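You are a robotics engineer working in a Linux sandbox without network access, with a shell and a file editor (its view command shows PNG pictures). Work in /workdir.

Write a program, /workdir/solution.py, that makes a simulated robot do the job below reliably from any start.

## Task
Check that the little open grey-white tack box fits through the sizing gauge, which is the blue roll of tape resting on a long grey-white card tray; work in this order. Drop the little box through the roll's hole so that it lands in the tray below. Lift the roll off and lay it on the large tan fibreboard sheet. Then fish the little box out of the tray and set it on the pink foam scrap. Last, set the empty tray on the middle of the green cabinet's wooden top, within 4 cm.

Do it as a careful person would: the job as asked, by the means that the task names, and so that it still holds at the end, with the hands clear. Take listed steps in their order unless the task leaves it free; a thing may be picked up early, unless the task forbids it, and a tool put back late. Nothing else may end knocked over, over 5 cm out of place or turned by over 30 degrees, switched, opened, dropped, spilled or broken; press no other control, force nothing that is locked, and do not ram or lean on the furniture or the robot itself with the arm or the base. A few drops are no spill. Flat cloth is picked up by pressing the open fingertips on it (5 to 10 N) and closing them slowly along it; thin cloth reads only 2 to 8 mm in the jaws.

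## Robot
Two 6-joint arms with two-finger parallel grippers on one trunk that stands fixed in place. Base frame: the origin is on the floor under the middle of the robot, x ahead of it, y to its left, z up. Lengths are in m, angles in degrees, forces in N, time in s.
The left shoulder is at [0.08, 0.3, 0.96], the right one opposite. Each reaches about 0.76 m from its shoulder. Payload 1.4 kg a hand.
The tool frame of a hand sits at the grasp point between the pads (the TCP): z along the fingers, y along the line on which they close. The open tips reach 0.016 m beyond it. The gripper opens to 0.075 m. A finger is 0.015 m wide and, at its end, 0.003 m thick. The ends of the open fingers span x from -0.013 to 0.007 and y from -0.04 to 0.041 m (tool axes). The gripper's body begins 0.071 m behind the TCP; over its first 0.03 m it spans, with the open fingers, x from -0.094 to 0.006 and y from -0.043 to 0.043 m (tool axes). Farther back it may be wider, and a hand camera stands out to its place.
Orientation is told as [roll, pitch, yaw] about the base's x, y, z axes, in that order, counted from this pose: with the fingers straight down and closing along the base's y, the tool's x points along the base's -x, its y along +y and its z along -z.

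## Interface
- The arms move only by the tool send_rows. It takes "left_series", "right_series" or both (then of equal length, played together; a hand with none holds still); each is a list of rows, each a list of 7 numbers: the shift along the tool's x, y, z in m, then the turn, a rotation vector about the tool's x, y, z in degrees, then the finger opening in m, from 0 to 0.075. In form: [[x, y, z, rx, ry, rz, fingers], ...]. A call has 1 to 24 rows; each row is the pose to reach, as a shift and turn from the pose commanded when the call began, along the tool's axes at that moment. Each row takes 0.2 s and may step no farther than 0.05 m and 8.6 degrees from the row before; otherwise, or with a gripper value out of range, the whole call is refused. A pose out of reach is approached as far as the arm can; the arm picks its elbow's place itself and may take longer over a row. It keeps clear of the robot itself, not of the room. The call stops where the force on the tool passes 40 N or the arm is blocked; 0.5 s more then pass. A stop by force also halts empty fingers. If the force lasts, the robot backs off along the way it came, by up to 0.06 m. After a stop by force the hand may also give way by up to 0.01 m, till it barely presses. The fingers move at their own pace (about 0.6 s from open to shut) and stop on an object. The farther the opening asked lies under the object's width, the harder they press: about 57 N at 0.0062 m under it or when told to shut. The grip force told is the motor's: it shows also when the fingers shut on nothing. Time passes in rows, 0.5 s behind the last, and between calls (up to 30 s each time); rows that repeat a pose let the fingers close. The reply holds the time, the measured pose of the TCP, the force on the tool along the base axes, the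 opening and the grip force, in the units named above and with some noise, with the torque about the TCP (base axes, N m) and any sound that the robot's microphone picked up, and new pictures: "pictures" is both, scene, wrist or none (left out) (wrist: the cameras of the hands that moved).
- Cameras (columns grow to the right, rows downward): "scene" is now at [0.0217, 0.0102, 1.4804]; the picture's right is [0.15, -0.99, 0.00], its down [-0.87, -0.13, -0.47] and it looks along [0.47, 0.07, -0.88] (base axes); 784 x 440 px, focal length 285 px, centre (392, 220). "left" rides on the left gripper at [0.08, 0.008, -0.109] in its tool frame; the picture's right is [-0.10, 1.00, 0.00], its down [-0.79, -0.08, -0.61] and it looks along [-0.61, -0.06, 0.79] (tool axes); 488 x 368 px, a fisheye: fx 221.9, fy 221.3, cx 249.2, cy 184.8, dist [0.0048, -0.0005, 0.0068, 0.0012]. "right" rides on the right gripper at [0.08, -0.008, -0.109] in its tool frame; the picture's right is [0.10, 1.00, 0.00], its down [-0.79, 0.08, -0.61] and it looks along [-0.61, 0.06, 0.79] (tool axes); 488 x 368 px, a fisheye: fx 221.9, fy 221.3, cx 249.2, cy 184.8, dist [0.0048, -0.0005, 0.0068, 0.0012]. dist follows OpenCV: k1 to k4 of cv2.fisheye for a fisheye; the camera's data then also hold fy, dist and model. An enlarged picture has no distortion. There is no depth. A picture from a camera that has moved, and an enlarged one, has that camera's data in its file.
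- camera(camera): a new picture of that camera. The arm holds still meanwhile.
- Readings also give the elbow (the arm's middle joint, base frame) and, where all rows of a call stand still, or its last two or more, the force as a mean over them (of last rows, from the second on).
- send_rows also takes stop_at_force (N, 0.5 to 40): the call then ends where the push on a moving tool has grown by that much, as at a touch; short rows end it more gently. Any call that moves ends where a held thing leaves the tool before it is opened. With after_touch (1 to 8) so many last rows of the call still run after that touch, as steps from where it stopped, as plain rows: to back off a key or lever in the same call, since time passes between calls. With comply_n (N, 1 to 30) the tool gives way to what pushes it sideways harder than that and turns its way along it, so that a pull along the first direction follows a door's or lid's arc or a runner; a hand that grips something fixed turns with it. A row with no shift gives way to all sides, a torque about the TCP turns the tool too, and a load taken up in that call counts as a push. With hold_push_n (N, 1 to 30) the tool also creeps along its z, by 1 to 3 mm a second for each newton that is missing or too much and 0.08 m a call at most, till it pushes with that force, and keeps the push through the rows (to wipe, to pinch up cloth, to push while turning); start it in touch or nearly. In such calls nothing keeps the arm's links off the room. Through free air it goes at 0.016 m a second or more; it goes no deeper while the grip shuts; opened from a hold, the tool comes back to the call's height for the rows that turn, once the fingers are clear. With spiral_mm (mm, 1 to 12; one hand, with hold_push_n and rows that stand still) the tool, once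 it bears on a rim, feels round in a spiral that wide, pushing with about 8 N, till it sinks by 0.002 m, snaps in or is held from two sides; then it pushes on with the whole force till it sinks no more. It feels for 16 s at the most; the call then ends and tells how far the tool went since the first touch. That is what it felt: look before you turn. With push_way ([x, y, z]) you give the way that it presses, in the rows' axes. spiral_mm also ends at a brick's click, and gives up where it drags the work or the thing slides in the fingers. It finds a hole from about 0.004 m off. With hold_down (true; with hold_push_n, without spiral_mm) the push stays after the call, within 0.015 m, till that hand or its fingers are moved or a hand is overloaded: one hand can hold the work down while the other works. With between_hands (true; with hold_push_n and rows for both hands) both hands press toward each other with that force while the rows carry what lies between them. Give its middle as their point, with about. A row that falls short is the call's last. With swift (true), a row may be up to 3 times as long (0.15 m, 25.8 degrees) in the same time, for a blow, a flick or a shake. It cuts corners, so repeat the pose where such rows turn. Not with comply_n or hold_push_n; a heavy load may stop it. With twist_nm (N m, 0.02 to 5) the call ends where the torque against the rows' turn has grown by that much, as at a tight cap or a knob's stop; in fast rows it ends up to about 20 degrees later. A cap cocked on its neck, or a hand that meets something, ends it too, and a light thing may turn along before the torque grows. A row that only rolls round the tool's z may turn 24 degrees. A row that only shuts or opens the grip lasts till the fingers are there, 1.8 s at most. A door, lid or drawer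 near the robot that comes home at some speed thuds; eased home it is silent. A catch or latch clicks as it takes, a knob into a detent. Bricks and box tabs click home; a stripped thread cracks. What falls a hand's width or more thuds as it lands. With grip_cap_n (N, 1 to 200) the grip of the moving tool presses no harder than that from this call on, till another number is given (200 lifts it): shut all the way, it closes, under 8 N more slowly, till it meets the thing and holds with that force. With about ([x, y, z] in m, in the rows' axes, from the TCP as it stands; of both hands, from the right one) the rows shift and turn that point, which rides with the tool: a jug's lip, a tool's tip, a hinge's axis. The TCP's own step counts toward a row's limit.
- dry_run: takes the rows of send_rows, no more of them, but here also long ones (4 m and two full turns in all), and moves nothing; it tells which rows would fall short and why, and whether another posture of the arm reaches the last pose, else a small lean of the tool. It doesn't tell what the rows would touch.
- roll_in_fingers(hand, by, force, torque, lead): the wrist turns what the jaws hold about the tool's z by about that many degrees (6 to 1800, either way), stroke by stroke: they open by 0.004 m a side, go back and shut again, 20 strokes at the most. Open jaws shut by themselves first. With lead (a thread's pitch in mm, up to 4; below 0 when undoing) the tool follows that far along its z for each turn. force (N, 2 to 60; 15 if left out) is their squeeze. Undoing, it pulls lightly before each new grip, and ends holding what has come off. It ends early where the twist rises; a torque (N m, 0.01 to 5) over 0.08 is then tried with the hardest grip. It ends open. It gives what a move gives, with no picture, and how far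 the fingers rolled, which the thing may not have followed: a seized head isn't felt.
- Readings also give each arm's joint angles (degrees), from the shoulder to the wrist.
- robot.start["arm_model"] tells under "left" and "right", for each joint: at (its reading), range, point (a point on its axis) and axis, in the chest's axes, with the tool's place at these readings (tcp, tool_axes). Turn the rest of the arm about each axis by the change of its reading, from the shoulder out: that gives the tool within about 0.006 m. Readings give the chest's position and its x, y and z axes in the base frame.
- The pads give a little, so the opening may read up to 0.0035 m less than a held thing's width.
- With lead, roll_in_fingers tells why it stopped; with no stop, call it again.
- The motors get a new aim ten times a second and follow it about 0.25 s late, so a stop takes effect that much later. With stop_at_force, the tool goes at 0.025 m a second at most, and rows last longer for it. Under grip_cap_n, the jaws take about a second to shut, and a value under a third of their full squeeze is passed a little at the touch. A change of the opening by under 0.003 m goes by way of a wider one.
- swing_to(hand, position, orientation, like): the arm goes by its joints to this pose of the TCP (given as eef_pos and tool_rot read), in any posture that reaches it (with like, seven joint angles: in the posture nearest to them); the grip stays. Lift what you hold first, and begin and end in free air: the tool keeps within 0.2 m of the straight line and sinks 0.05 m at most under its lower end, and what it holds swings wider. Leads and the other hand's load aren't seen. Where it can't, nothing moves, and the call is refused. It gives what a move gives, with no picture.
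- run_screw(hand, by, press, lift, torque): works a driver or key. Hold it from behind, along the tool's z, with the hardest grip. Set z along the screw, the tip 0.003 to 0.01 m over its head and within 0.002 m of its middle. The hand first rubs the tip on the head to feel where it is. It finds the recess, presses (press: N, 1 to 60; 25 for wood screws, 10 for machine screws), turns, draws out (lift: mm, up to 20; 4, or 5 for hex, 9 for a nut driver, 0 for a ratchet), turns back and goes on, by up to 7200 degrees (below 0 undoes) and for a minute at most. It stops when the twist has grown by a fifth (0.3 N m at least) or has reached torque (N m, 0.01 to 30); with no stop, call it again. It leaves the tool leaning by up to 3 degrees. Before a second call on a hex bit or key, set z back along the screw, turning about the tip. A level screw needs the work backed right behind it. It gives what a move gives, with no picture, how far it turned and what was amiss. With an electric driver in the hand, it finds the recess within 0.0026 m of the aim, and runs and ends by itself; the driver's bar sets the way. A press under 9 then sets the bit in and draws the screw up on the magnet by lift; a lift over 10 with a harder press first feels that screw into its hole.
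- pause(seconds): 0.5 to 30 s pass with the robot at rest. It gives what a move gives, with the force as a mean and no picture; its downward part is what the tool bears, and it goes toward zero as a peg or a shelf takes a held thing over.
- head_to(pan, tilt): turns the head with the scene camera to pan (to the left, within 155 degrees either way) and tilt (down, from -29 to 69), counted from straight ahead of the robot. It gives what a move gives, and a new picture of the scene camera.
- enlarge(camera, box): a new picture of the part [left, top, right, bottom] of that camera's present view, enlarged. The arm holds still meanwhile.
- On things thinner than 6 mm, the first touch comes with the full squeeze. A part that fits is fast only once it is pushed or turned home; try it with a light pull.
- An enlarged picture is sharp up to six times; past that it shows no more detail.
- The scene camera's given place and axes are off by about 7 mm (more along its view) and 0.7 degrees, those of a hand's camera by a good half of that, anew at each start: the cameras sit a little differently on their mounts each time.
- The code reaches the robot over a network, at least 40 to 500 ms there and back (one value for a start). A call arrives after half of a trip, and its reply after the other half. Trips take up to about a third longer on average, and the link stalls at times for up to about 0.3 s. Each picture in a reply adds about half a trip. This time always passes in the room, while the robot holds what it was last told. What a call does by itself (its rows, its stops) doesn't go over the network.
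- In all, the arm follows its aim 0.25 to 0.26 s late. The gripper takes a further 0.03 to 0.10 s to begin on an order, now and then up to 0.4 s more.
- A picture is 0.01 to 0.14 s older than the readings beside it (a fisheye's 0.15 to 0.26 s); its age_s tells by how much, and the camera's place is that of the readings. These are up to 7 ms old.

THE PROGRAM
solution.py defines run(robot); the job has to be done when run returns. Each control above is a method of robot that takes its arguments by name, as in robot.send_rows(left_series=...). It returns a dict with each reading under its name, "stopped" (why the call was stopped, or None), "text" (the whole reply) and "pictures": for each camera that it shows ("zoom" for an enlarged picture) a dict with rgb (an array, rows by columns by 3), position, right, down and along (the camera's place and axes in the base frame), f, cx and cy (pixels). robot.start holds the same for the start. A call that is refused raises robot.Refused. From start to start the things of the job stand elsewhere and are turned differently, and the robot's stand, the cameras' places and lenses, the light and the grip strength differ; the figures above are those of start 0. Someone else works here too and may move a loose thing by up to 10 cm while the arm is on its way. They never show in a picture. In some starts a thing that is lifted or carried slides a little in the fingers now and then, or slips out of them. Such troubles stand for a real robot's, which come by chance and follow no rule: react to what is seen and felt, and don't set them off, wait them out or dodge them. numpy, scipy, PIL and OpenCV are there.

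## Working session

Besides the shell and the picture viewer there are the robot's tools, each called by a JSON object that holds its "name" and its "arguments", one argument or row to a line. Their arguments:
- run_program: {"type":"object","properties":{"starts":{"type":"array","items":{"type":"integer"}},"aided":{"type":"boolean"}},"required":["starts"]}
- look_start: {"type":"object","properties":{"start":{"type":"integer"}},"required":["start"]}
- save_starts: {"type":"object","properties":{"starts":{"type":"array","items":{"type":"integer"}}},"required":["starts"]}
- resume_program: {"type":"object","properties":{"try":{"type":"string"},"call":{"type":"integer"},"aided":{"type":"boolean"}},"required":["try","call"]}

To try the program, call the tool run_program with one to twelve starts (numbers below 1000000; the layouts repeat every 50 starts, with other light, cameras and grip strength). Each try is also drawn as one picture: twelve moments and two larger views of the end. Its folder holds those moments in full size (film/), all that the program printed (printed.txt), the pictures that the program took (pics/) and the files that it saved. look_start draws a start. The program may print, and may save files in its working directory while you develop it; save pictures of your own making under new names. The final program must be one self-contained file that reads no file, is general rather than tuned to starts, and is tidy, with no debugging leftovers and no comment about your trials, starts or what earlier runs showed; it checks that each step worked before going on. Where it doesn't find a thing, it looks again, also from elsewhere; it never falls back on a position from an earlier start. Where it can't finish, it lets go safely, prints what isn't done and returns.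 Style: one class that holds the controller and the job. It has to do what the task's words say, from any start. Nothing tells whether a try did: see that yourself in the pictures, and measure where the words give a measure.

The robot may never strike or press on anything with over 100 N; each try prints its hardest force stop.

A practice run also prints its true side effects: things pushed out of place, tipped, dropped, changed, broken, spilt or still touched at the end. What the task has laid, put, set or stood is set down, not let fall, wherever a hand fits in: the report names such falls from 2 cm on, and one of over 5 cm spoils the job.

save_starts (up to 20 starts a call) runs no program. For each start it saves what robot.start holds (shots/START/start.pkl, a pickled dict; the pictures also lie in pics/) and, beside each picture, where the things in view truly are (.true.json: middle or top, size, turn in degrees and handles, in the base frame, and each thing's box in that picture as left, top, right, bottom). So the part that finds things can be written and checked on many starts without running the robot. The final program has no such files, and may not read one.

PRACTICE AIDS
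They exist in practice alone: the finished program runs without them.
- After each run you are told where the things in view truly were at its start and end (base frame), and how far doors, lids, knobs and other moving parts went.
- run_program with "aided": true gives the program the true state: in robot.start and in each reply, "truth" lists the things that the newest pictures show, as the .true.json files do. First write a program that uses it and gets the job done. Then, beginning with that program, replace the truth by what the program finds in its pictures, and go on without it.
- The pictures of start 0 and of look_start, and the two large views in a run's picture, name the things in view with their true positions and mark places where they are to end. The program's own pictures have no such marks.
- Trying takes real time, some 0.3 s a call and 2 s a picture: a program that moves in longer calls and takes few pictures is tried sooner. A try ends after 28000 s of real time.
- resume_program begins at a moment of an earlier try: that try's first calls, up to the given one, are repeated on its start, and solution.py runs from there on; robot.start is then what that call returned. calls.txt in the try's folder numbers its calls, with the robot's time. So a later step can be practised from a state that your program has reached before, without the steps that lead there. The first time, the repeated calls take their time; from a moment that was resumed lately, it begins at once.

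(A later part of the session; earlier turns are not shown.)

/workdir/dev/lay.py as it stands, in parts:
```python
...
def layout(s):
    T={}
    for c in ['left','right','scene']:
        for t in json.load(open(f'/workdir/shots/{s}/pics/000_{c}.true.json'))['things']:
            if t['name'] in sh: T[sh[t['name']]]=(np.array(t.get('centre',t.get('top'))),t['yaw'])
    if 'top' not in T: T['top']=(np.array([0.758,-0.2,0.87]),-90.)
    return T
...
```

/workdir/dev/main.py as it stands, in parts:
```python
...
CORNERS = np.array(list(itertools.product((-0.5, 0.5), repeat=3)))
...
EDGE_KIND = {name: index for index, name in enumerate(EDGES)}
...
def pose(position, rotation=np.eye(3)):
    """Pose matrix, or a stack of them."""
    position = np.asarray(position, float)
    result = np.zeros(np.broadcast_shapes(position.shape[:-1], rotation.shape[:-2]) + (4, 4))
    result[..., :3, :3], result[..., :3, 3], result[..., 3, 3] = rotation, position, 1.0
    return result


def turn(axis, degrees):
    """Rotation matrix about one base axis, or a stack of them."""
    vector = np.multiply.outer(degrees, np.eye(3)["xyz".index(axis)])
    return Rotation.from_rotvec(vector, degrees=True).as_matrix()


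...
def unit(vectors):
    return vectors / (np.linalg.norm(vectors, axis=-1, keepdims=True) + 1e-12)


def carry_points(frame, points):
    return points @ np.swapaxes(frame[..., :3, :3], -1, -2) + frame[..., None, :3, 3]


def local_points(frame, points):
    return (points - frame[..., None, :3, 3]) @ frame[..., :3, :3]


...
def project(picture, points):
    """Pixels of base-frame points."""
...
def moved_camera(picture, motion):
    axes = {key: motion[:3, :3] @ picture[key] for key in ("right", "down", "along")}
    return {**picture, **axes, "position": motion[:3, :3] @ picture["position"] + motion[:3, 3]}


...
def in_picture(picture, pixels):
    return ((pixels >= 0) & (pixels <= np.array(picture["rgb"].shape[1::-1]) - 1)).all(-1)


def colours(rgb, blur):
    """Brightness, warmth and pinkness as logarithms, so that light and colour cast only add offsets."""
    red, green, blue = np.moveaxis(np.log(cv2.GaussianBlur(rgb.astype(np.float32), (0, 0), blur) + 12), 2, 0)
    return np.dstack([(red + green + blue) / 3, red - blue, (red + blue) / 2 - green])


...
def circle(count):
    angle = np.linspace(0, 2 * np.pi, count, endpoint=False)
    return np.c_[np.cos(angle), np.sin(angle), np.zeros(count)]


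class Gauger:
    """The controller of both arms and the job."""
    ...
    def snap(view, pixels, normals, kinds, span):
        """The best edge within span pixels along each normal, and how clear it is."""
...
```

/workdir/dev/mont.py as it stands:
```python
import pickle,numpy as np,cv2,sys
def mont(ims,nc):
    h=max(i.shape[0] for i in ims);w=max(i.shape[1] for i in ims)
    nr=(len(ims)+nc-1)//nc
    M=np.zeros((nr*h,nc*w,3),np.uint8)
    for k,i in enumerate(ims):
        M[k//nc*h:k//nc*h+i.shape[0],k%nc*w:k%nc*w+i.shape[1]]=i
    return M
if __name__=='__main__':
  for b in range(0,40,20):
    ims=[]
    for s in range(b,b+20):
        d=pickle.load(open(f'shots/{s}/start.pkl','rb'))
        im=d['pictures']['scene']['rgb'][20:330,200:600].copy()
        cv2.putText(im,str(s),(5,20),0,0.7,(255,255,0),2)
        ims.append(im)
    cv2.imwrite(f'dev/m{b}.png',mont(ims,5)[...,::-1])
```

```bash
cd /workdir; sed -n 760,1175p dev/main.py; cat dev/tail.py dev/t6.py dev/lay.py
```

```text
            self.trim[hand] = np.clip(self.trim[hand] + 0.8 * miss, -0.012, 0.012)
        return True

    def travel(self, hand, goal):
        """Move to a pose, rising no higher on the way than the things on the top require."""
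        start = self.hand_pose(hand)
        margin = 0.012 if self.held else 0.03
        for rise in np.arange(0, 0.13, 0.015):
            level = max(start[2, 3], goal[2, 3]) + rise
            high = [shifted(frame, UP * (level - frame[2, 3])) for frame in (start, goal)]
            across = self.within_reach(hand, self.between(*high, 0.015))
            seat = self.held[2] if self.held else None
            if self.clearance(across, self.gap[hand], seat, self.held and self.held[1]).min() > margin or rise > 0.11:
                break
        way = [self.within_reach(hand, self.between(start, high[0], 0.02)) if level > start[2, 3] + 0.004 else [],
               self.within_reach(hand, self.between(*high, 0.028 if self.held else 0.04)),
               self.within_reach(hand, self.between(high[1], goal, 0.02)) if level > goal[2, 3] + 0.004 else []]
        self.trim[hand] = np.zeros(3)
        return self.follow(hand, np.array([frame for part in way for frame in part]), 0.048)

    def rise(self, hand, by):
        start = self.hand_pose(hand)
        return self.follow(hand, self.within_reach(hand, self.between(start, shifted(start, UP * by), 0.015)), 0.03)

    def grip(self, hand, gap, **options):
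        self.gap[hand] = gap
        self.send(hand, self.aim[hand][None], **options)
        return self.reading[hand + "_finger_gap"]

    def park(self, hand, aside=False):
        """Take an empty hand out of the head camera's view of the top."""
        if hand in self.parked and not aside:
            return
        goal = pose([0.22 if aside else 0.28, 0.3 * SIDE[hand], 1.0], turn("y", -25) @ DOWN)
        for _ in range(3):
            low = 0.97 - self.hand_pose(hand)[2, 3]
            if (low < 0.01 or self.rise(hand, low)) and self.travel(hand, goal):
                break
        self.parked.add(hand)

    # ------------------------------------------------------------------ planning

    def clearance(self, tools, gap, seat=None, carried=None):
        """For each tool pose, the least room that fingers, body and a carried thing have to the solids."""
        room = np.full(len(tools), 0.05)
        for name in SOLIDS:
            if name in self.things and name != carried:
                points = carry_points(self.things[name], self.shell[name])
                points = points[points[:, 2] > self.things[name][2, 3]]
                room = np.minimum(room, self.hand_distance(local_points(tools, points), gap).min(-1))
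                if seat is not None:
                    inside = local_points(tools @ seat, points)
                    room = np.minimum(room, self.solid_distance(carried, inside, hollow=False).min(-1))
        return np.minimum(room, self.camera_room(tools, carried))

    def camera_room(self, tools, carried=None):
        """The room under the hand's camera and the back of its body."""
        camera = carry_points(tools, CAMERA[None])[:, 0]
        heel = carry_points(tools, np.array([[-0.094, y, -0.064] for y in (-0.07, 0.07)]))
        room = np.minimum(camera[:, 2] - CAMERA_RADIUS, heel[..., 2].min(-1)) - TOP_Z
        for name in SOLIDS:
            if name in self.things and name != carried:
                distance = self.solid_distance(name, local_points(self.things[name], camera), hollow=False)
                room = np.minimum(room, distance - CAMERA_RADIUS - 0.004)
        return room

    def reach_cost(self, hand, tools, lift, carried=None):
        """How poorly the arm suits each pose and a straight lift from it; infinite where it cannot."""
        stretch, _, room = self.posture(hand, tools)
        raised_stretch, _, raised_room = self.posture(hand, shifted(tools, UP * lift))
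        stretch, room = np.minimum(stretch, raised_stretch), np.minimum(room, raised_room)
        camera = self.camera_room(tools, carried)
        other = np.linalg.norm(tools[:, :2, 3] - [0.28, -0.3 * SIDE[hand]], axis=1)
        possible = ((stretch > 0.002) & (room > 3) & (camera > 0.005) & (other > 0.21)
                    & (carry_points(tools, CAMERA[None])[:, 0, 0] > 0.16))
        tilt = np.degrees(np.arctan2(-tools[:, 2, 0], -tools[:, 2, 2]))
        cost = (1.5 * np.maximum(1 - stretch / 0.03, 0) ** 2 + np.maximum(1 - room / 25, 0) ** 2
                + 3 * np.maximum(1 - camera / 0.025, 0) ** 2 + ((tilt - 24) / 35) ** 2)
        return np.where(possible, cost, np.inf)

    @staticmethod
    def room_cost(room):
        return np.where(room > -0.002, 4 * np.maximum(1 - room / 0.007, 0) ** 2, np.inf)

    def holds(self, name):
        """Where a solid can be held: point between the tips at its middle height, closing way, width, openings, cost."""
        frame, size = self.things[name], SIZE[name]
        middle = frame[:3, 3]
        if name == "roll":
            for out in circle(24) @ frame[:3, :3].T:
                for sign in (-1, 1):
                    yield middle + out * (size[0] - WALL[name]) / 2, sign * out, WALL[name], (0.046,), 0.0
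            return
        up = np.abs(frame[2, :3]).argmax()
        for close, run in itertools.permutations({0, 1, 2} - {up}):
            way, along = frame[:3, close], frame[:3, run]
            for sign in (-1, 1):
                if name == "box":
                    openings = [min(OPEN, size[close] + spare) for spare in (0.03, 0.016, 0.011)]
                    for share in (0, -0.15, 0.15, -0.3, 0.3):
                        cost = 0.5 * (size[close] > 0.04) + 8 * share ** 2
                        yield middle + along * share * size[run], sign * way, size[close], openings, cost
                if frame[2, 2] > 0.7:
                    shares = (0, -0.2, 0.2) if name == "box" else (0, -0.15, 0.15, -0.3, 0.3)
                    for side, share in itertools.product((-1, 1), shares):
                        point = middle + way * side * (size[close] - WALL[name]) / 2 + along * share * size[run]
                        if name == "box":
                            yield point, sign * way, WALL[name], (0.016, 0.011), 2.0 + 8 * share ** 2
                        else:
                            yield point, sign * way, WALL[name], (0.03,), 0.3 * (close == 0) + 4 * share ** 2

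    def grasps(self, name):
        """The grasps of a solid that an arm can take, cheapest first: cost, hand, tool pose, opening, width."""
        frame = self.things[name]
        thickness = np.abs(frame[2, :3]) @ SIZE[name] if lean(frame[:3, :3]) < 1 else SIZE[name][2]
        sink = min(0.019, thickness - 0.003) - thickness / 2
        found = []
        for point, way, width, openings, cost in self.holds(name):
            forward = unit(np.cross(way, UP))
            rotations = np.c_[forward, way, np.cross(forward, way)] @ turn("y", -TILTS) @ DOWN
            tips = point - UP * (sink - 0.006 * np.abs(np.sin(np.radians(TILTS))))[:, None]
            tools = pose(tips - rotations @ TIP, rotations)
            lift = self.free_level(name) - tips[0, 2]
            costs = {hand: cost + self.reach_cost(hand, tools, lift) for hand in SIDE}
            if not np.isfinite(list(costs.values())).any():
                continue
            rooms = np.array([self.room_cost(self.clearance(tools, opening)) + 0.15 * k
                              for k, opening in enumerate(openings)])
            for hand, total in costs.items():
                total = total + rooms.min(0)
                found += [(total[i], hand, tools[i], openings[rooms[:, i].argmin()], width)
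                          for i in np.flatnonzero(np.isfinite(total))]
        return sorted(found, key=lambda grasp: grasp[0])

    def free_level(self, name):
        """The height above which fingers are clear of a thing and of whatever it lies in."""
        if name == "box" and "tray" in self.things and self.box_in_tray():
            return self.height("tray")
        return self.height(name)

    def spots(self, name, goal):
        """Where a thing's bottom may come for a goal, what each spot costs, and the cost of covering each cell."""
        top = self.depth_map("top")
        cover = 20.0 * (top < 0)
        for flat in FLATS:
            if flat in self.things:
                inside = self.depth_map(flat) > 0
                cover += 5.0 * ~inside if flat == goal else 8.0 * inside
        if goal == "roll":
            depths = np.array([0.022, 0.018, 0.014, 0.010])
            points = np.array([[*self.things["roll"][:2, 3], self.height("roll") - depth] for depth in depths])
            return points, (depths[0] - depths) * 80, np.zeros(MAP_SHAPE)
        if goal in SIDE:
            points = self.floor_plan[::12, ::12].reshape(-1, 3) - UP * FLAT
            points = points[self.on_map(top, points) > self.radius(name) + 0.03]
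            for other in SOLIDS:
                if other != name and other in self.things:
                    distance = self.solid_distance(other, local_points(self.things[other], points), hollow=False)
                    points = points[distance > self.radius(name) + 0.02]
            reach = {hand: np.linalg.norm((points - self.shoulder(hand))[:, :2], axis=1) for hand in SIDE}
            cost = ((reach[goal] - 0.45) / 0.06) ** 2 + (np.maximum(np.maximum(*reach.values()) - 0.55, 0) / 0.06) ** 2
            cost += self.on_map(cover, points)
            best = np.argsort(cost)[:40]
            return points[best], cost[best], cover
        middle = self.things[goal][:3, 3]
        step = 0.012 if goal == "sheet" else 0.008
        offsets = np.array([[x, y, 0] for x, y in itertools.product(np.arange(-6, 7) * step, repeat=2)])
        distance = np.linalg.norm(offsets, axis=1)
        if goal == "top":
            points, allowed = middle * [1, 1, 0] + UP * TOP_Z + offsets, distance < 0.026
        else:
            points = middle + offsets
            allowed = self.on_map(self.depth_map(goal), points) > min(self.hold_margin(name, goal) + 0.006,
                                                                      0.7 * self.depth_map(goal).max())
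            allowed &= self.on_map(top, points) > 0.5 * self.radius(name)
            cover += 4.0 * (np.linalg.norm(self.floor_plan - self.things["top"][:3, 3], axis=2) < 0.075)
        return points[allowed], (distance[allowed] / (2 * step)) ** 2, cover

    def placement(self, hand, name, seat, opening, goal, spots, limit=np.inf, near=None):
        """The cheapest tool pose that puts a thing, held as seat tells, at a goal: cost and pose, or None."""
        points, point_cost, cover = spots
        headings = np.arange(-150.0, 151.0, 5.0 if goal == "roll" else 10.0)
        tilt_rotations = turn("y", -TILTS) @ DOWN
        leans = np.degrees(np.arccos(np.clip((tilt_rotations @ seat[:3, :3])[:, 2, 2], -1, 1)))
        lean_cost = self.lean_cost(name, goal, leans)
        usable = np.isfinite(lean_cost)
        if not usable.any() or not len(points):
            return None
        rotations = (turn("z", headings)[:, None] @ tilt_rotations[usable]).reshape(-1, 3, 3)
        turned = rotations @ seat[:3, :3]
        cost = np.tile(lean_cost[usable], len(headings))
        if goal == "roll":
            cost += (1 - (turned[:, :, 0] @ self.things["tray"][:3, 0]) ** 2) ** 0.7 * 8
        if near is not None:
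            cost += np.linalg.norm(twist(rotations @ near[:3, :3].T), axis=1) / 30
        cost = cost[:, None] + point_cost
        which, where = np.nonzero(cost < limit)
        if not len(which):
            return None
        drop = -(turned[:, 2] @ self.shell[name].T).min(1)
        fingers = rotations[:, 2] @ (TIP - seat[:3, 3]) - 0.007 * np.abs(rotations[:, 2, 0])
        frames = pose(points[where] + UP * np.maximum(drop, -fingers)[which, None], turned[which])
        tools = frames @ np.linalg.inv(seat)
        cost = cost[which, where] + self.reach_cost(hand, tools, 0.025 if goal == "roll" else 0.012, name)
        order = np.argsort(cost)
        best = None
        footprint = np.vstack([self.shell[name][::8] * share for share in (1.0, 0.6)])
        for first in range(0, len(order), 150):
            batch = order[first:first + 150]
            batch = batch[cost[batch] < limit]
            if not len(batch):
                break
            room = self.clearance(tools[batch], opening, seat, name) - (0.0 if goal == "roll" else 0.008)
            total = (cost[batch] + self.room_cost(room)
                     + self.on_map(cover, carry_points(frames[batch], footprint)).mean(1))
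            if total.min() < limit:
                limit = total.min()
                best = (limit, tools[batch[total.argmin()]])
        return best

    @staticmethod
    def lean_cost(name, goal, leans):
        """The cost of letting a thing go at these angles from upright."""
        most = 14 if goal == "roll" else 36 if name == "box" else 22
        cost = np.where(leans < most, (leans / (5 if goal == "roll" else 9)) ** 2, np.inf)
        if name == "box" and goal in SIDE and leans.min() > most:
            return np.where(np.abs(leans - 90) < 16, 4 + ((leans - 90) / 9) ** 2, np.inf)
        return cost

    def plan(self, name, goal):
        """The best grasp for taking a thing to a goal, with that goal; a free spot if it cannot go there at once."""
        grasps = self.grasps(name)
        helper = min(SIDE, key=lambda hand: np.linalg.norm(self.things[goal][:3, 3] - self.shoulder(hand)))
        for aim in (goal, helper):
            spots = self.spots(name, aim)
            best, limit = None, 25.0
            for cost, hand, tool, opening, width in grasps[:400]:
                if cost >= limit:
                    break
                seat = np.linalg.inv(tool) @ self.things[name]
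                result = self.placement(hand, name, seat, self.release_gap(width), aim, spots, limit - cost)
                if result:
                    best, limit = (hand, tool, opening, width, aim), cost + result[0]
            if best:
                return best
        return None

    @staticmethod
    def release_gap(width):
        return width + (0.009 if width > 0.03 else 0.014)

    # -------------------------------------------------------------- manipulation

    def pick(self, name, hand, tool, opening, width):
        """Take a thing by a planned grasp and lift it clear.  True if it is in the fingers."""
        clear = self.free_level(name) - (tool @ pose(TIP))[2, 3]
        above = lambda height: self.within_reach(hand, shifted(tool, UP * (clear + height)))
        self.gap[hand] = opening if hand in self.mount else 0.06
        if not self.travel(hand, above(0.045)):
            return False
        if hand not in self.mount:
            self.calibrate_camera(hand)
        if not self.look_at(hand, name):
            return False
        self.gap[hand] = opening
        for _ in range(3):
            if not self.approach(hand, above(0.014), (0.002, 0.006), 1):
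                return False
            before = self.hand_pose(hand)
            if not self.look_at(hand, name):
                return False
            if np.linalg.norm((self.hand_pose(hand) - before)[:2, 3]) < 0.004:
                break
        if not (self.approach(hand, above(0.008), (0.0015, 0.005))
                and self.approach(hand, tool, (0.003, 0.0025), 2, stop_at_force=20)):
            return False
        gap = self.grip(hand, 0.0, grip_cap_n=40 if name == "roll" else 25)
        if abs(gap - width + 0.001) > 0.005:
            self.grip(hand, opening)
            return False
        self.held = (hand, name, np.linalg.inv(self.hand_pose(hand)) @ self.things[name])
        return self.rise(hand, clear + 0.018) and self.holding(hand, width)

    def holding(self, hand, width, picture=None):
        """Whether the thing is still in the fingers: by their opening, or by sight where it is too thin for that."""
        thick = width > 0.006
        if thick and self.reading[hand + "_finger_gap"] < width / 2:
            return False
        return self.look_in_hand(hand, picture) or thick

    def place(self, name, hand, width, goal):
        """Carry the held thing to its goal, line it up there by sight, and let it go."""
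        opening = self.release_gap(width)
        sunk = lambda tool: (self.height("roll") - carry_points(tool @ self.held[2], self.shell[name])[:, 2].min()
                             if goal == "roll" else 0.0)
        heights = [0.03, 0.012] if goal == "roll" else [0.025]
        tool = None
        for _ in range(7):
            result = self.placement(hand, name, self.held[2], opening, goal, self.spots(name, goal), near=tool)
            if result is None:
                return False
            tool = result[1]
            if not heights:
                break
            hover = self.within_reach(hand, shifted(tool, UP * (sunk(tool) + heights[0])))
            far = np.linalg.norm((hover - self.hand_pose(hand))[:2, 3]) > 0.025
            if not (self.travel(hand, hover) if far else self.approach(hand, hover, (0.002, 0.006), 1)):
                return False
            if not self.holding(hand, width):
                return False
            if goal not in ("roll", *FLATS) or self.look_at(hand, goal):
                heights.pop(0)
            elif not self.find_again(hand, goal):
                return False
        else:
            return False
        hover = self.within_reach(hand, shifted(tool, UP * (sunk(tool) + 0.009)))
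        if not self.approach(hand, hover, (0.0015 if goal == "roll" else 0.004, 0.005)):
            return False
        if goal == "roll":
            if not self.approach(hand, tool, (0.003, 0.005), 1, stop_at_force=20):
                return False
            self.box_dropped = True
        else:
            self.lower(hand, tool)
        self.let_go(hand, opening)
        return True

    def lower(self, hand, tool):
        """Sink a little past the pose at which the held thing should stand, so that it surely does."""
        self.approach(hand, shifted(tool, -0.003 * UP), (0.006, 0.004), 1, stop_at_force=15)

    def let_go(self, hand, opening):
        self.held = None
        self.grip(hand, opening)
        self.rise(hand, 0.04)

    def give_up(self, hand, name, width):
        """After a failed move, stand whatever is still held on a free spot and open the fingers."""
        if self.held and self.holding(hand, width):
            opening = self.release_gap(width)
            for goal in (hand, *SIDE):
                result = self.placement(hand, name, self.held[2], opening, goal, self.spots(name, goal))
                if result and self.travel(hand, self.within_reach(hand, shifted(result[1], 0.02 * UP))):
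                    self.lower(hand, result[1])
                    break
        if self.held:
            self.let_go(hand, self.release_gap(width))

    def transfer(self, name, goal):
        """One attempt to take a thing to its goal.  False if no way to do so is in reach."""
        plan = self.plan(name, goal)
        if plan is None:
            return False
        hand, tool, opening, width, aim = plan
        if not (self.pick(name, hand, tool, opening, width) and self.place(name, hand, width, aim)):
            self.give_up(hand, name, width)
        return True

    # ----------------------------------------------------------------------- job

    def box_in_tray(self):
        if "box" not in self.things:
            return self.box_dropped
        x, y, z = local_points(self.things["tray"], self.things["box"][None, :3, 3])[0]
        return abs(x) < SIZE["tray"][0] / 2 - 0.008 and abs(y) < SIZE["tray"][1] / 2 - 0.008 and z < 0.014

    def hold_margin(self, name, goal):
        """How far inside a flat thing the middle of what stands on it has to be."""
        return 0.03 if name == "roll" else 0.005

    def stands_on(self, name, goal):
        """Whether a thing stands level on its goal."""
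        frame = self.things[name]
        upright = abs(frame[2, 2]) if name == "roll" else frame[2, 2]
        if upright < 0.98 or self.height(name) > TOP_Z + SIZE[name][2] + 0.01:
            return False
        if goal == "top":
            return np.linalg.norm((frame - self.things["top"])[:2, 3]) < 0.03
        if name == "box" and self.box_in_tray():
            return False
        return self.on_map(self.depth_map(goal), frame[:3, 3]) > self.hold_margin(name, goal)

    def do_step(self, name, goal):
        """Survey, act and survey again until a step is seen to be done."""
        hidden = ("box",) if self.box_dropped and name == "roll" else ()
        for _ in range(8):
            needed = {"top", "roll", "tray", "box", name, goal} - set(hidden)
            if not needed <= set(self.things) and not self.survey(needed):
                return False
            if self.box_in_tray() if goal == "roll" else self.stands_on(name, goal):
                return True
            if not self.transfer(name, goal):
                return False
            hidden = ("box",) if self.box_dropped and "roll" in (name, goal) else ()
            self.survey({"top", "roll", "tray", "box", goal} - set(hidden))
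            if goal == "roll" and self.box_in_tray():
                return True
            self.box_dropped &= goal != "roll"
        return False

    def work(self):
        steps = [("box", "roll", "drop the box through the roll into the tray"),
                 ("roll", "sheet", "lay the roll on the fibreboard sheet"),
                 ("box", "foam", "set the box on the foam scrap"),
                 ("tray", "top", "set the tray on the middle of the top")]
        for index, (name, goal, _) in enumerate(steps + steps[1:]):
            if not self.do_step(name, goal):
                left = steps[index:] if index < len(steps) else [steps[index - len(steps) + 1]]
                print("Not done: " + "; ".join(words for _, _, words in left) + ".")
                return
        print("Done: the box passed the gauge, and roll, box and tray are in their places.")


def run(robot):
    Gauger(robot).work()


# ---- dev harness
import pickle, time, traceback
class Spy:
    def __init__(s, robot): s.r=robot; s.start=robot.start; s.Refused=robot.Refused; s.n=0
    def __getattr__(s, k):
        f=getattr(s.r,k)
        def g(**kw):
            r=f(**kw); s.n+=1
            if r.get('stopped'): print(f'  [{s.n}] STOP', r['stopped'])
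            snd=[l for l in r['text'].split('\n') if 'sound' in l or 'hear' in l]
            if snd: print(f'  [{s.n}]',snd)
            return r
        return g
def _f(T): return 'None' if T is None else '(%.3f %.3f %.3f y%.0f t%.0f)'%(*T[:3,3],np.degrees(np.arctan2(T[1,0],T[0,0])),np.degrees(np.arccos(np.clip(T[2,2],-1,1))))
def _t(T): return '(%.3f %.3f %.3f h%.0f tilt%.0f)'%(*T[:3,3],np.degrees(np.arctan2(-T[0,1],T[1,1])),np.degrees(np.arctan2(-T[2,0],-T[2,2])))
class Dev(Gauger):
    k=0;fits=[]
    def p(s,*a): print(f'[{s.robot.n}]',*a)
    def fit(s,name,picture,guess,*a,**kw):
        T,q=super().fit(name,picture,guess,*a,**kw)
        s.lastq=q
        s.fits.append(dict(n=s.robot.n,name=name,picture=picture,guess=guess,a=a,kw=kw,T=T,q=q,things=dict(s.things),outline=dict(s.outline)))
        return T,q
    def survey(s,needed):
        t=time.time();r=super().survey(needed); s.p('survey',r,' '.join(k+_f(v) for k,v in s.things.items()),'%.0fs'%(time.time()-t)); return r
    def plan(s,name,goal):
        t=time.time();r=super().plan(name,goal); s.p('plan',name,goal,r and (r[0],_t(r[1]),round(float(r[2]),3),float(r[3]),r[4]),'%.1fs'%(time.time()-t)); return r
    def calibrate_camera(s,hand):
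        super().calibrate_camera(hand); s.p('  mount',hand,np.round(s.mount.get(hand,np.full(3,np.nan))*1e3,1))
    def look_at(s,hand,name,picture=None):
        A=s.hand_pose(hand);r=super().look_at(hand,name,picture);B=s.hand_pose(hand)
        s.p('  look',name,r,'q%.2f'%s.lastq,np.round((B-A)[:3,3]*1e3,1),np.round(twist(B[:3,:3]@A[:3,:3].T),1)); return r
    def look_in_hand(s,hand,picture=None):
        A=s.held[2];r=super().look_in_hand(hand,picture);B=s.held[2]
        s.p('  inhand',r,'q%.2f'%s.lastq,np.round((B-A)[:3,3]*1e3,1),np.round(twist(B[:3,:3]@A[:3,:3].T),1),'gap',s.reading[hand+'_finger_gap']); return r
    def find_again(s,hand,name):
        r=super().find_again(hand,name); s.p('  find_again',name,r,_f(s.things[name])); return r
    def approach(s,hand,tool,*a,**kw):
        n=s.robot.n;r=super().approach(hand,tool,*a,**kw)
        s.p('    appr',r,_t(tool),'miss',np.round((s.hand_pose(hand)-tool)[:3,3]*1e3,1),'calls',s.robot.n-n,'F',s.reading[hand+'_force']); return r
    def grip(s,hand,gap,**kw):
        r=super().grip(hand,gap,**kw); s.p('  grip',round(gap,3),r,s.reading[hand+'_grip_force']); return r
    def give_up(s,*a):
        s.p('GIVE UP',a); return super().give_up(*a)
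def run(robot):
    d=Dev(Spy(robot));t=time.time()
    try: d.work()
    except Exception: traceback.print_exc(file=__import__('sys').stdout)
    pickle.dump(d.fits,open('fits.pkl','wb'));print('real %.0fs'%(time.time()-t))
from main import *
import pickle,glob
from mont import mont
np.set_printoptions(precision=1,suppress=True,linewidth=190)
class R: pass
ims=[];RES=[]
for f in sorted(glob.glob('../runs/006*/log.pkl')):
    L=pickle.load(open(f,'rb'));r=R();r.start=L[0][1];g=Gauger(r)
    for n,x in L:
        if 'right_eef_pos' in x: g.reading=x
        if n=='head':
            r.head_to=lambda **k:x;ok=g.turn_head(0,52);T=g.things['top'];print(f[-16:-8],ok,T[:3,3]*1e3,twist(T[:3,:3]),'fix',twist(g.head_fix[:3,:3]),(moved_camera(g.head,g.head_fix)['position']-g.head['position'])*1e3)
            tr={t['name']:t for t in x['truth']}
        if n in('tray','box'):
            c=moved_camera(x['pictures']['zoom'],g.head_fix)
            for name,k in ([('roll','masking tape'),('tray','white card tray')] if n=='tray' else [('box','small tack box')]):
                p=np.array(tr[k]['centre']);T,q=g.fit(name,c,pose(p+[.01,.01,0]),.03,(.02,8),np.arange(0,180,10));T2=g.resting(name,T,c['position']);g.things[name]=T2
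                print('   ',name,round(q,2),(T[:3,3]-p)*1e3,round(lean(T[:3,:3]),1),(T2[:3,3]-p)*1e3,round((twist(T2[:3,:3])[2]-tr[k]['yaw']+90)%180-90,1))
        if n.startswith('tips'):
            h=n[5:];tips=g.read_pose(h)@pose(TIP);c=x['pictures']['zoom'];view=g.facing_view(c,tips[:3,3],.07,3000)
            st=g.search(h,c,[tips],.012)[0];T,q=g.refine(h,c,view,st,tips,[.005]*3+[.4]*3)
            print('   tips',h,round(q,2),tips[:3,:3].T@(tips[:3,3]-T[:3,3])*1e3,twist(T[:3,:3]@tips[:3,:3].T))
            P,px,nm,K,sh=g.seen_edges(h,T,c,view);tg,cl=g.snap(view,px,nm,K,5);e=((tg-px)*nm).sum(1)/view['f']*140
            if sh==1: RES.append(np.where(cl>.5,e,np.nan).reshape(2,-1))
RES=np.vstack(RES);print(np.nanmedian(RES,0).round(1).tolist())
import json,pickle,numpy as np,os
sh={'small tack box':'box','white card tray':'tray','tan fibreboard sheet':'sheet','pink foam offcut':'foam','green cabinet worktop':'top','packet of tacks':'pk','masking tape':'roll'}
def layout(s):
    T={}
    for c in ['left','right','scene']:
        for t in json.load(open(f'/workdir/shots/{s}/pics/000_{c}.true.json'))['things']:
            if t['name'] in sh: T[sh[t['name']]]=(np.array(t.get('centre',t.get('top'))),t['yaw'])
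    if 'top' not in T: T['top']=(np.array([0.758,-0.2,0.87]),-90.)
    return T
if __name__=='__main__':
  for s in range(40):
    T=layout(s);o=f'{s:2d} '
    for k in ['box','tray','sheet','foam','top']:
        p=T[k][0]
        o+=f"{k} L{np.hypot(p[0]-.06,p[1]-.3):.2f} R{np.hypot(p[0]-.06,p[1]+.3):.2f} | "
    print(o)
```

```bash
cd /workdir/dev; cat > t7.py <<'EOF'
from main import *
import pickle,glob
from mont import mont
np.set_printoptions(precision=4,suppress=True,linewidth=190)
ims=[]
for f in sorted(glob.glob('../runs/006*/log.pkl'))[:4]:
    L=pickle.load(open(f,'rb'))
    for n,x in L:
        if n=='head':
            c=x['pictures']['scene'];tr={t['name']:t for t in x['truth']}
            t=tr.get('green cabinet worktop');print(f,t)
            im=cv2.resize(c['rgb'],None,fx=2,fy=2,interpolation=cv2.INTER_CUBIC)[:,:,::-1].copy()
            if t:
                P=pose(t['top'],turn('z',t['yaw']))
                for dz in(0,-.03):
                  for p in carry_points(P,CORNERS[[1,3,7,5]]*[.592,.56,0]+[0,0,dz]):
                    cv2.circle(im,tuple(int(v) for v in project(c,p)*2+.5),2,(0,0,255),-1)
            ims.append(im[0:750,350:1250])
cv2.imwrite('a.png',np.vstack([np.hstack(ims[:2]),np.hstack(ims[2:])]))
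EOF
python t7.py
```

```text
../runs/006_start11/log.pkl {'name': 'green cabinet worktop', 'top': [0.642, 0.076, 0.87], 'size': [0.592, 0.56], 'yaw': -45.0}
../runs/006_start2/log.pkl {'name': 'green cabinet worktop', 'top': [0.607, -0.03, 0.87], 'size': [0.592, 0.56], 'yaw': -45.0}
../runs/006_start21/log.pkl None
../runs/006_start29/log.pkl {'name': 'green cabinet worktop', 'top': [0.6, 0.158, 0.87], 'size': [0.592, 0.56], 'yaw': 0.0}
```

View /workdir/dev/a.png

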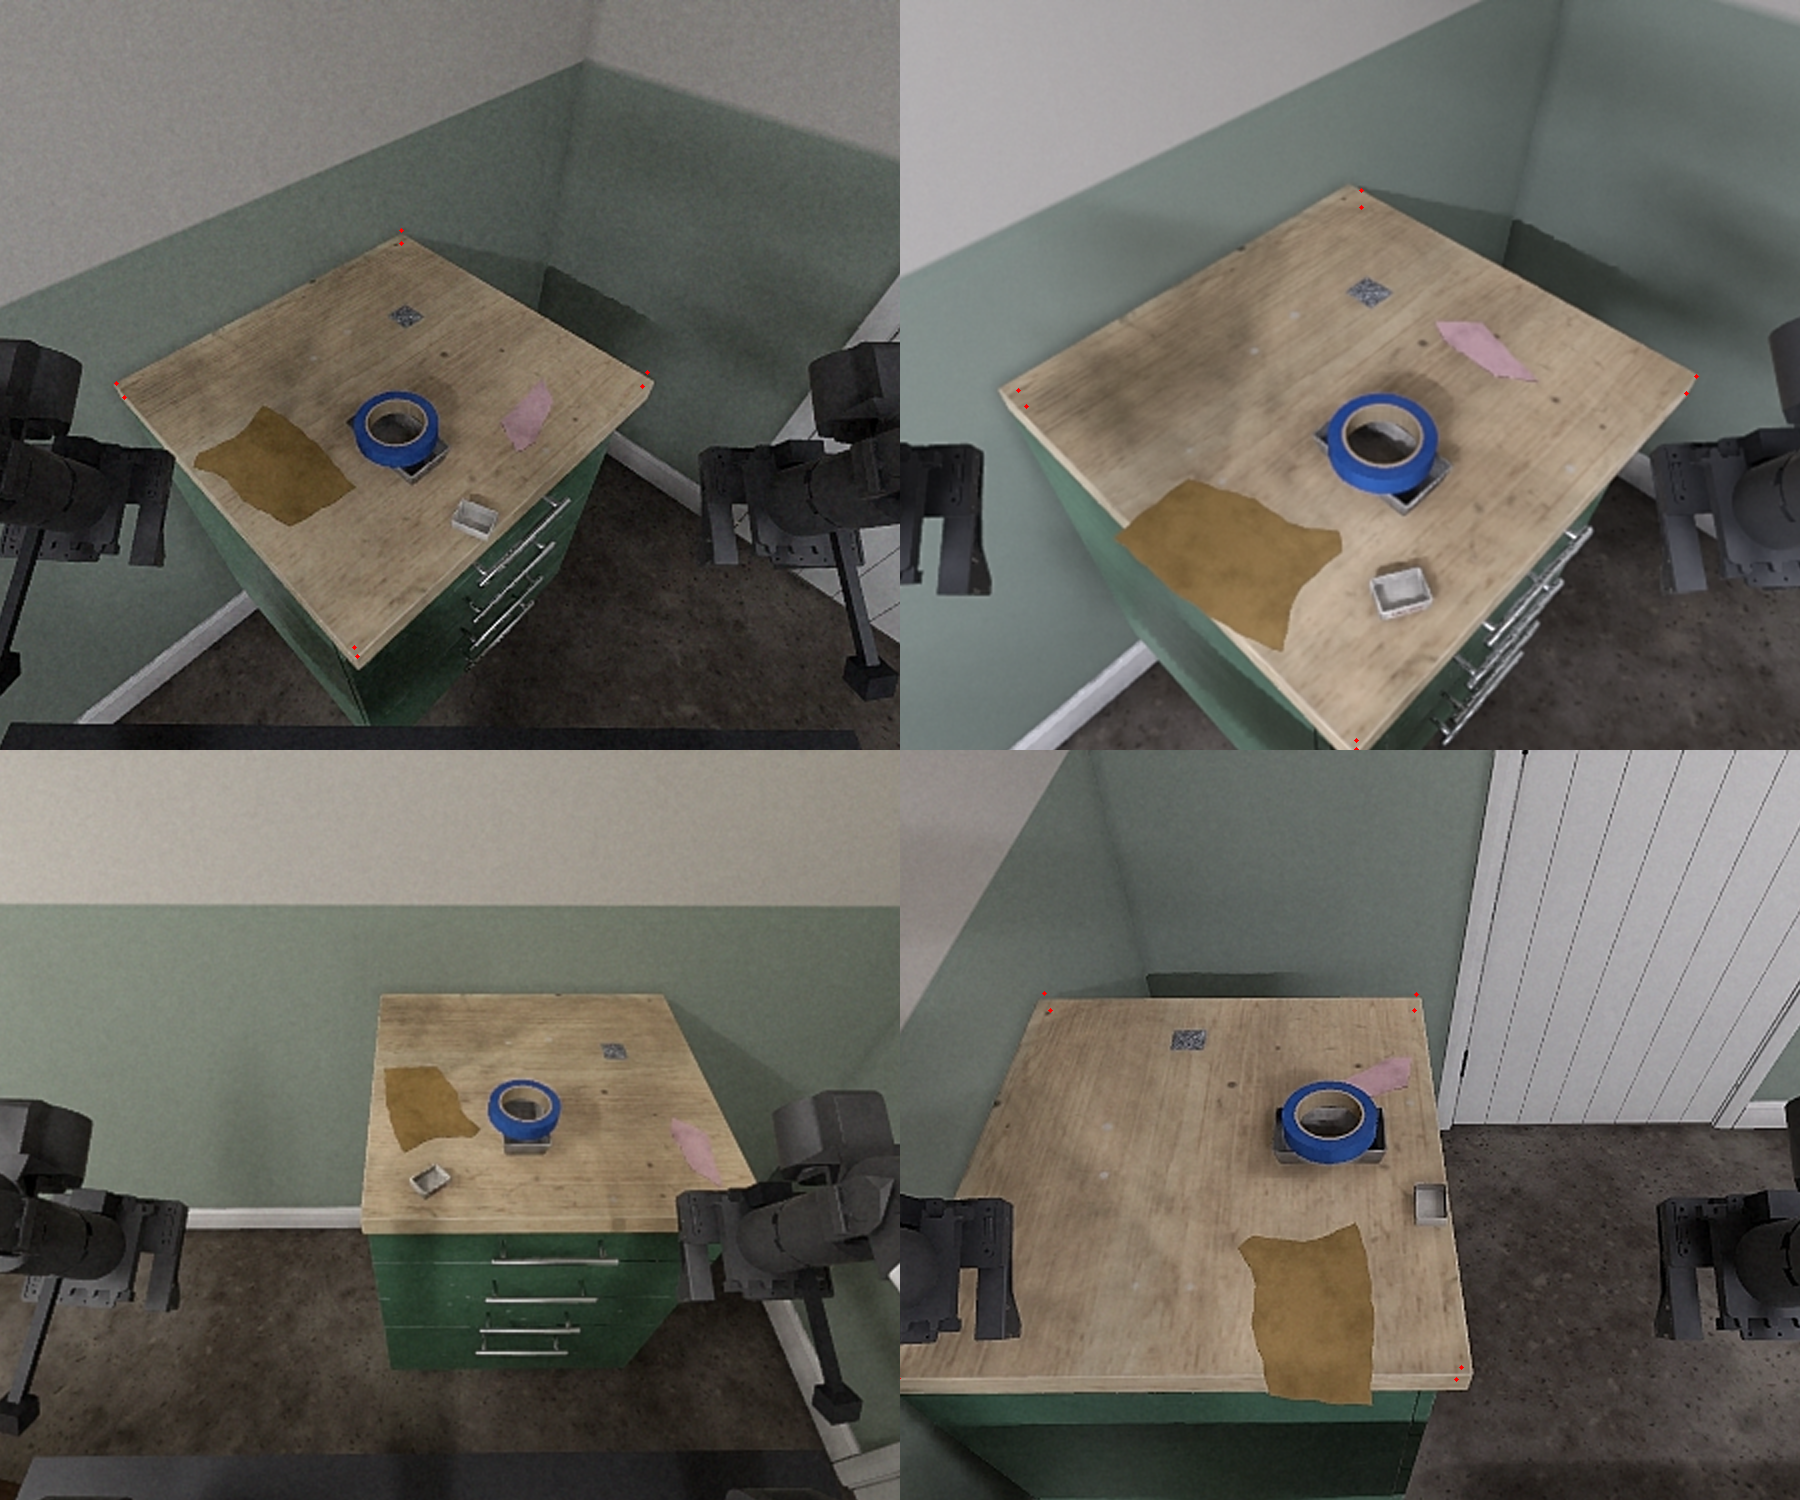

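```bash
cd /workdir/dev; cat > t8.py <<'EOF'
import main
from main import *
from lay import layout
import pickle,glob
from scipy.optimize import least_squares
np.set_printoptions(precision=1,suppress=True,linewidth=190)
class R: pass
D=[]
for s in range(40):
    r=R();r.start=pickle.load(open(f'../shots/{s}/start.pkl','rb'));L=layout(s)
    if s in (9,21,25,39) and abs(L['top'][0][0]-.758)<1e-6: continue
    D.append((s,r.start['pictures']['scene'],L,r))
for f in sorted(glob.glob('../runs/006*/log.pkl')):
    Lg=pickle.load(open(f,'rb'));s=int(f.split('start')[1].split('/')[0])
    if s==21: continue
    r=R();r.start=Lg[0][1]
    for n,x in Lg:
        if n=='head': D.append((s,x['pictures']['scene'],layout(s),r))
def model(G,eye):
    # G: x-,x+,y-,y+,thick
    P=[];T=[];O=[]
    lo=np.array([-G[0],-G[2],-G[4]]);hi=np.array([G[1],G[3],0])
    for ax in (0,1):
        for sg in(-1,1):
            v=hi[ax] if sg>0 else lo[ax]
            z=lo[2] if (eye[ax]-v)*sg>0 else 0
            for t in np.linspace(.04,.96,24):
                p=np.zeros(3);p[ax]=v;p[1-ax]=lo[1-ax]+t*(hi[1-ax]-lo[1-ax]);p[2]=z
                P.append(p);T.append(np.eye(3)[1-ax]);O.append(np.eye(3)[ax]*sg+(np.array([0,0,-1.]) if z<0 else np.array([0,0,1.])))
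    return np.array(P),np.array(T),np.array(O)
def cam(c,e):
    Rr=Rotation.from_rotvec(e[3:],degrees=True).as_matrix()
    return moved_camera(c,pose(c['position']-Rr@c['position']+e[:3]*1e-3,Rr))
G=np.array([.305,.305,.29,.29,.03]);E=np.zeros((len(D),6));cols=[colours(d[1]['rgb'],.8) for d in D]
for span in (12,10,8,6,4,3,3):
    obs=[]
    for i,(s,c,L,r) in enumerate(D):
        F=pose(L['top'][0],turn('z',L['top'][1]));eye=local_points(F,c['position'][None])[0];cc=cam(c,E[i])
        P,T,O=model(G,eye);px,a,o=(project(cc,carry_points(F,P+1e-4*w)) for w in(0,T,O))
        nm=unit(a-px)[:,::-1]*[-1,1];nm*=np.sign((nm*(o-px)).sum(1))[:,None]
        tg,cl=Gauger.snap({'colours':cols[i]},px,nm,np.full(len(P),EDGE_KIND['top']),span);cl=cl*in_picture(c,px)
        obs.append((F,eye,tg,nm,cl))
    def res(x):
        out=[]
        for i,(F,eye,tg,nm,cl) in enumerate(obs):
            e=x[5+6*i:11+6*i];P=model(x[:5]*1e-3,eye)[0]
            d=((project(cam(D[i][1],e),carry_points(F,P))-tg)*nm).sum(1)
            k=span/6
            out+= [cl*np.sign(d)*k*np.sqrt(np.log1p((d/k)**2)),e/np.array([5,5,5,.5,.5,.5])]
        return np.concatenate(out)
    x=np.r_[G*1e3,E.ravel()]
    from scipy.sparse import lil_matrix
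    S=lil_matrix((len(D)*102,len(x)));S[:,:5]=1
    for i in range(len(D)): S[102*i:102*i+102,5+6*i:11+6*i]=1
    x=least_squares(res,x,jac_sparsity=S,max_nfev=12).x;G=x[:5]*1e-3;E=x[5:].reshape(-1,6)
    print(span,G*1e3,E.mean(0),E.std(0))
for d,e in zip(D,E): print(d[0],d[2]['top'][1],e)
EOF
time python t8.py
```

```text
12 [299.7 301.4 289.5 289.2  43.2] [-0.  -0.1 -0.2  0.  -0.  -0.1] [6.  3.4 5.6 0.3 0.5 0.4]
10 [300.2 300.6 289.1 289.9  43.2] [-0.1 -0.1 -0.2  0.1 -0.  -0.1] [5.9 3.3 5.9 0.3 0.4 0.4]
8 [300.1 301.  289.1 290.1  42.9] [-0.1 -0.1 -0.2  0.1 -0.  -0.1] [5.9 3.3 5.8 0.3 0.4 0.4]
6 [300.2 301.2 289.1 290.5  42.2] [-0.1 -0.  -0.2  0.1 -0.1 -0.1] [5.9 3.2 5.9 0.3 0.4 0.4]
4 [300.1 301.6 289.3 290.6  41.7] [-0.1 -0.  -0.2  0.1 -0.1 -0.1] [5.9 3.1 5.8 0.3 0.4 0.4]
3 [300.1 301.7 289.2 290.8  41.5] [-0.1 -0.  -0.2  0.1 -0.1 -0.1] [5.8 3.  5.7 0.3 0.4 0.4]
3 [300.1 301.8 289.2 290.8  41.5] [-0.1 -0.  -0.2  0.1 -0.1 -0.1] [5.8 3.  5.7 0.3 0.4 0.4]
0 -45.0 [ 1.8  1.9 -3.3  0.3  0.  -0.6]
1 -45.0 [-9.1 -0.7  5.6 -0.2  0.3 -0.1]
2 -45.0 [ 6.6 -2.7 -6.8 -0.1  0.1 -0.7]
3 -45.0 [ 3.4 -2.6 -8.1  0.   0.5  0.6]
4 -45.0 [-11.    0.7  10.2   0.1   0.1  -0.3]
5 -45.0 [-1.3 -3.1 -2.8 -0.4  0.4  0.2]
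6 -45.0 [ 5.8 -2.8 -6.8 -0.1  0.2 -0. ]
7 -45.0 [ 4.6  4.2 -5.7  0.1  0.  -0.1]
8 -45.0 [-7.  -3.5  5.7 -0.  -0.4 -0.3]
10 -45.0 [-12.9   4.3   9.9  -0.    0.2   0.2]
11 -45.0 [-1.2 -1.4  0.7  0.  -0.6  0.4]
12 -45.0 [ 1.1 -5.5  1.1 -0.2 -0.2 -0.3]
13 -45.0 [-6.3 -2.9  5.4  0.7  0.  -0.5]
14 -45.0 [ 1.4  3.9 -0.   0.6  0.2  0.3]
15 -45.0 [-7.5 -4.1  4.1  0.3 -0.9 -0.3]
16 -45.0 [-0.6  0.4  3.6  0.2 -0.6  0.2]
17 -45.0 [-7.2 -0.6  2.4  0.4 -0.1  0.3]
18 -45.0 [-3.2  1.5  3.5  0.4 -0.   0.1]
19 -45.0 [10.3  4.4 -3.7 -0.3 -0.3 -0. ]
20 -45.0 [-5.3  4.5  0.8  0.2  0.3 -0.2]
22 -45.0 [ 4.2  7.9 -4.4 -0.3  0.3  0.5]
23 -45.0 [-1.4 -1.1  1.8 -0.8 -0.  -0. ]
24 -45.0 [ 3.6 -4.7 -2.   0.7 -0.6 -0.8]
26 -45.0 [-0.2 -2.  -0.5 -0.4 -0.   0.4]
27 -45.0 [  8.1  -3.1 -11.3   0.3   0.8  -0.5]
28 -45.0 [ 4.6  1.8 -8.7 -0.2  0.5 -0.2]
29 0.0 [-0.4  2.6  5.2  0.2 -0.1 -0.4]
30 -45.0 [ 7.2 -1.9 -5.6 -0.1 -0.1 -0.5]
31 -45.0 [-0.6  2.7  4.3  0.6 -0.5 -0.5]
32 -45.0 [ 3.5  0.3 -5.5  0.1 -0.1  0.9]
33 -45.0 [-4.5  0.2 11.7 -0.6 -1.2 -0. ]
34 -45.0 [ 6.2  0.5 -2.   0.4 -0.5 -0.2]
35 -45.0 [  7.4   4.1 -11.7   0.4   0.9  -0.3]
36 -45.0 [-0.1 -1.4  2.7 -0.  -0.6  0.3]
37 -45.0 [-12.1   1.6   6.8   0.2  -0.   -0.6]
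38 0.0 [-2.8 -0.6 -0.2 -0.1  0.4 -0.2]
11 -45.0 [-1.4 -1.7  1.3 -0.2 -0.5  0.4]
2 -45.0 [ 6.2 -4.1 -5.8 -0.   0.2 -0.6]
29 0.0 [-0.2  2.3  3.7  0.2 -0.2 -0.4]
34 -45.0 [ 6.  -0.3 -2.3  0.4 -0.6 -0.2]
real	0m19.062s
user	0m18.792s
sys	0m0.376s
```

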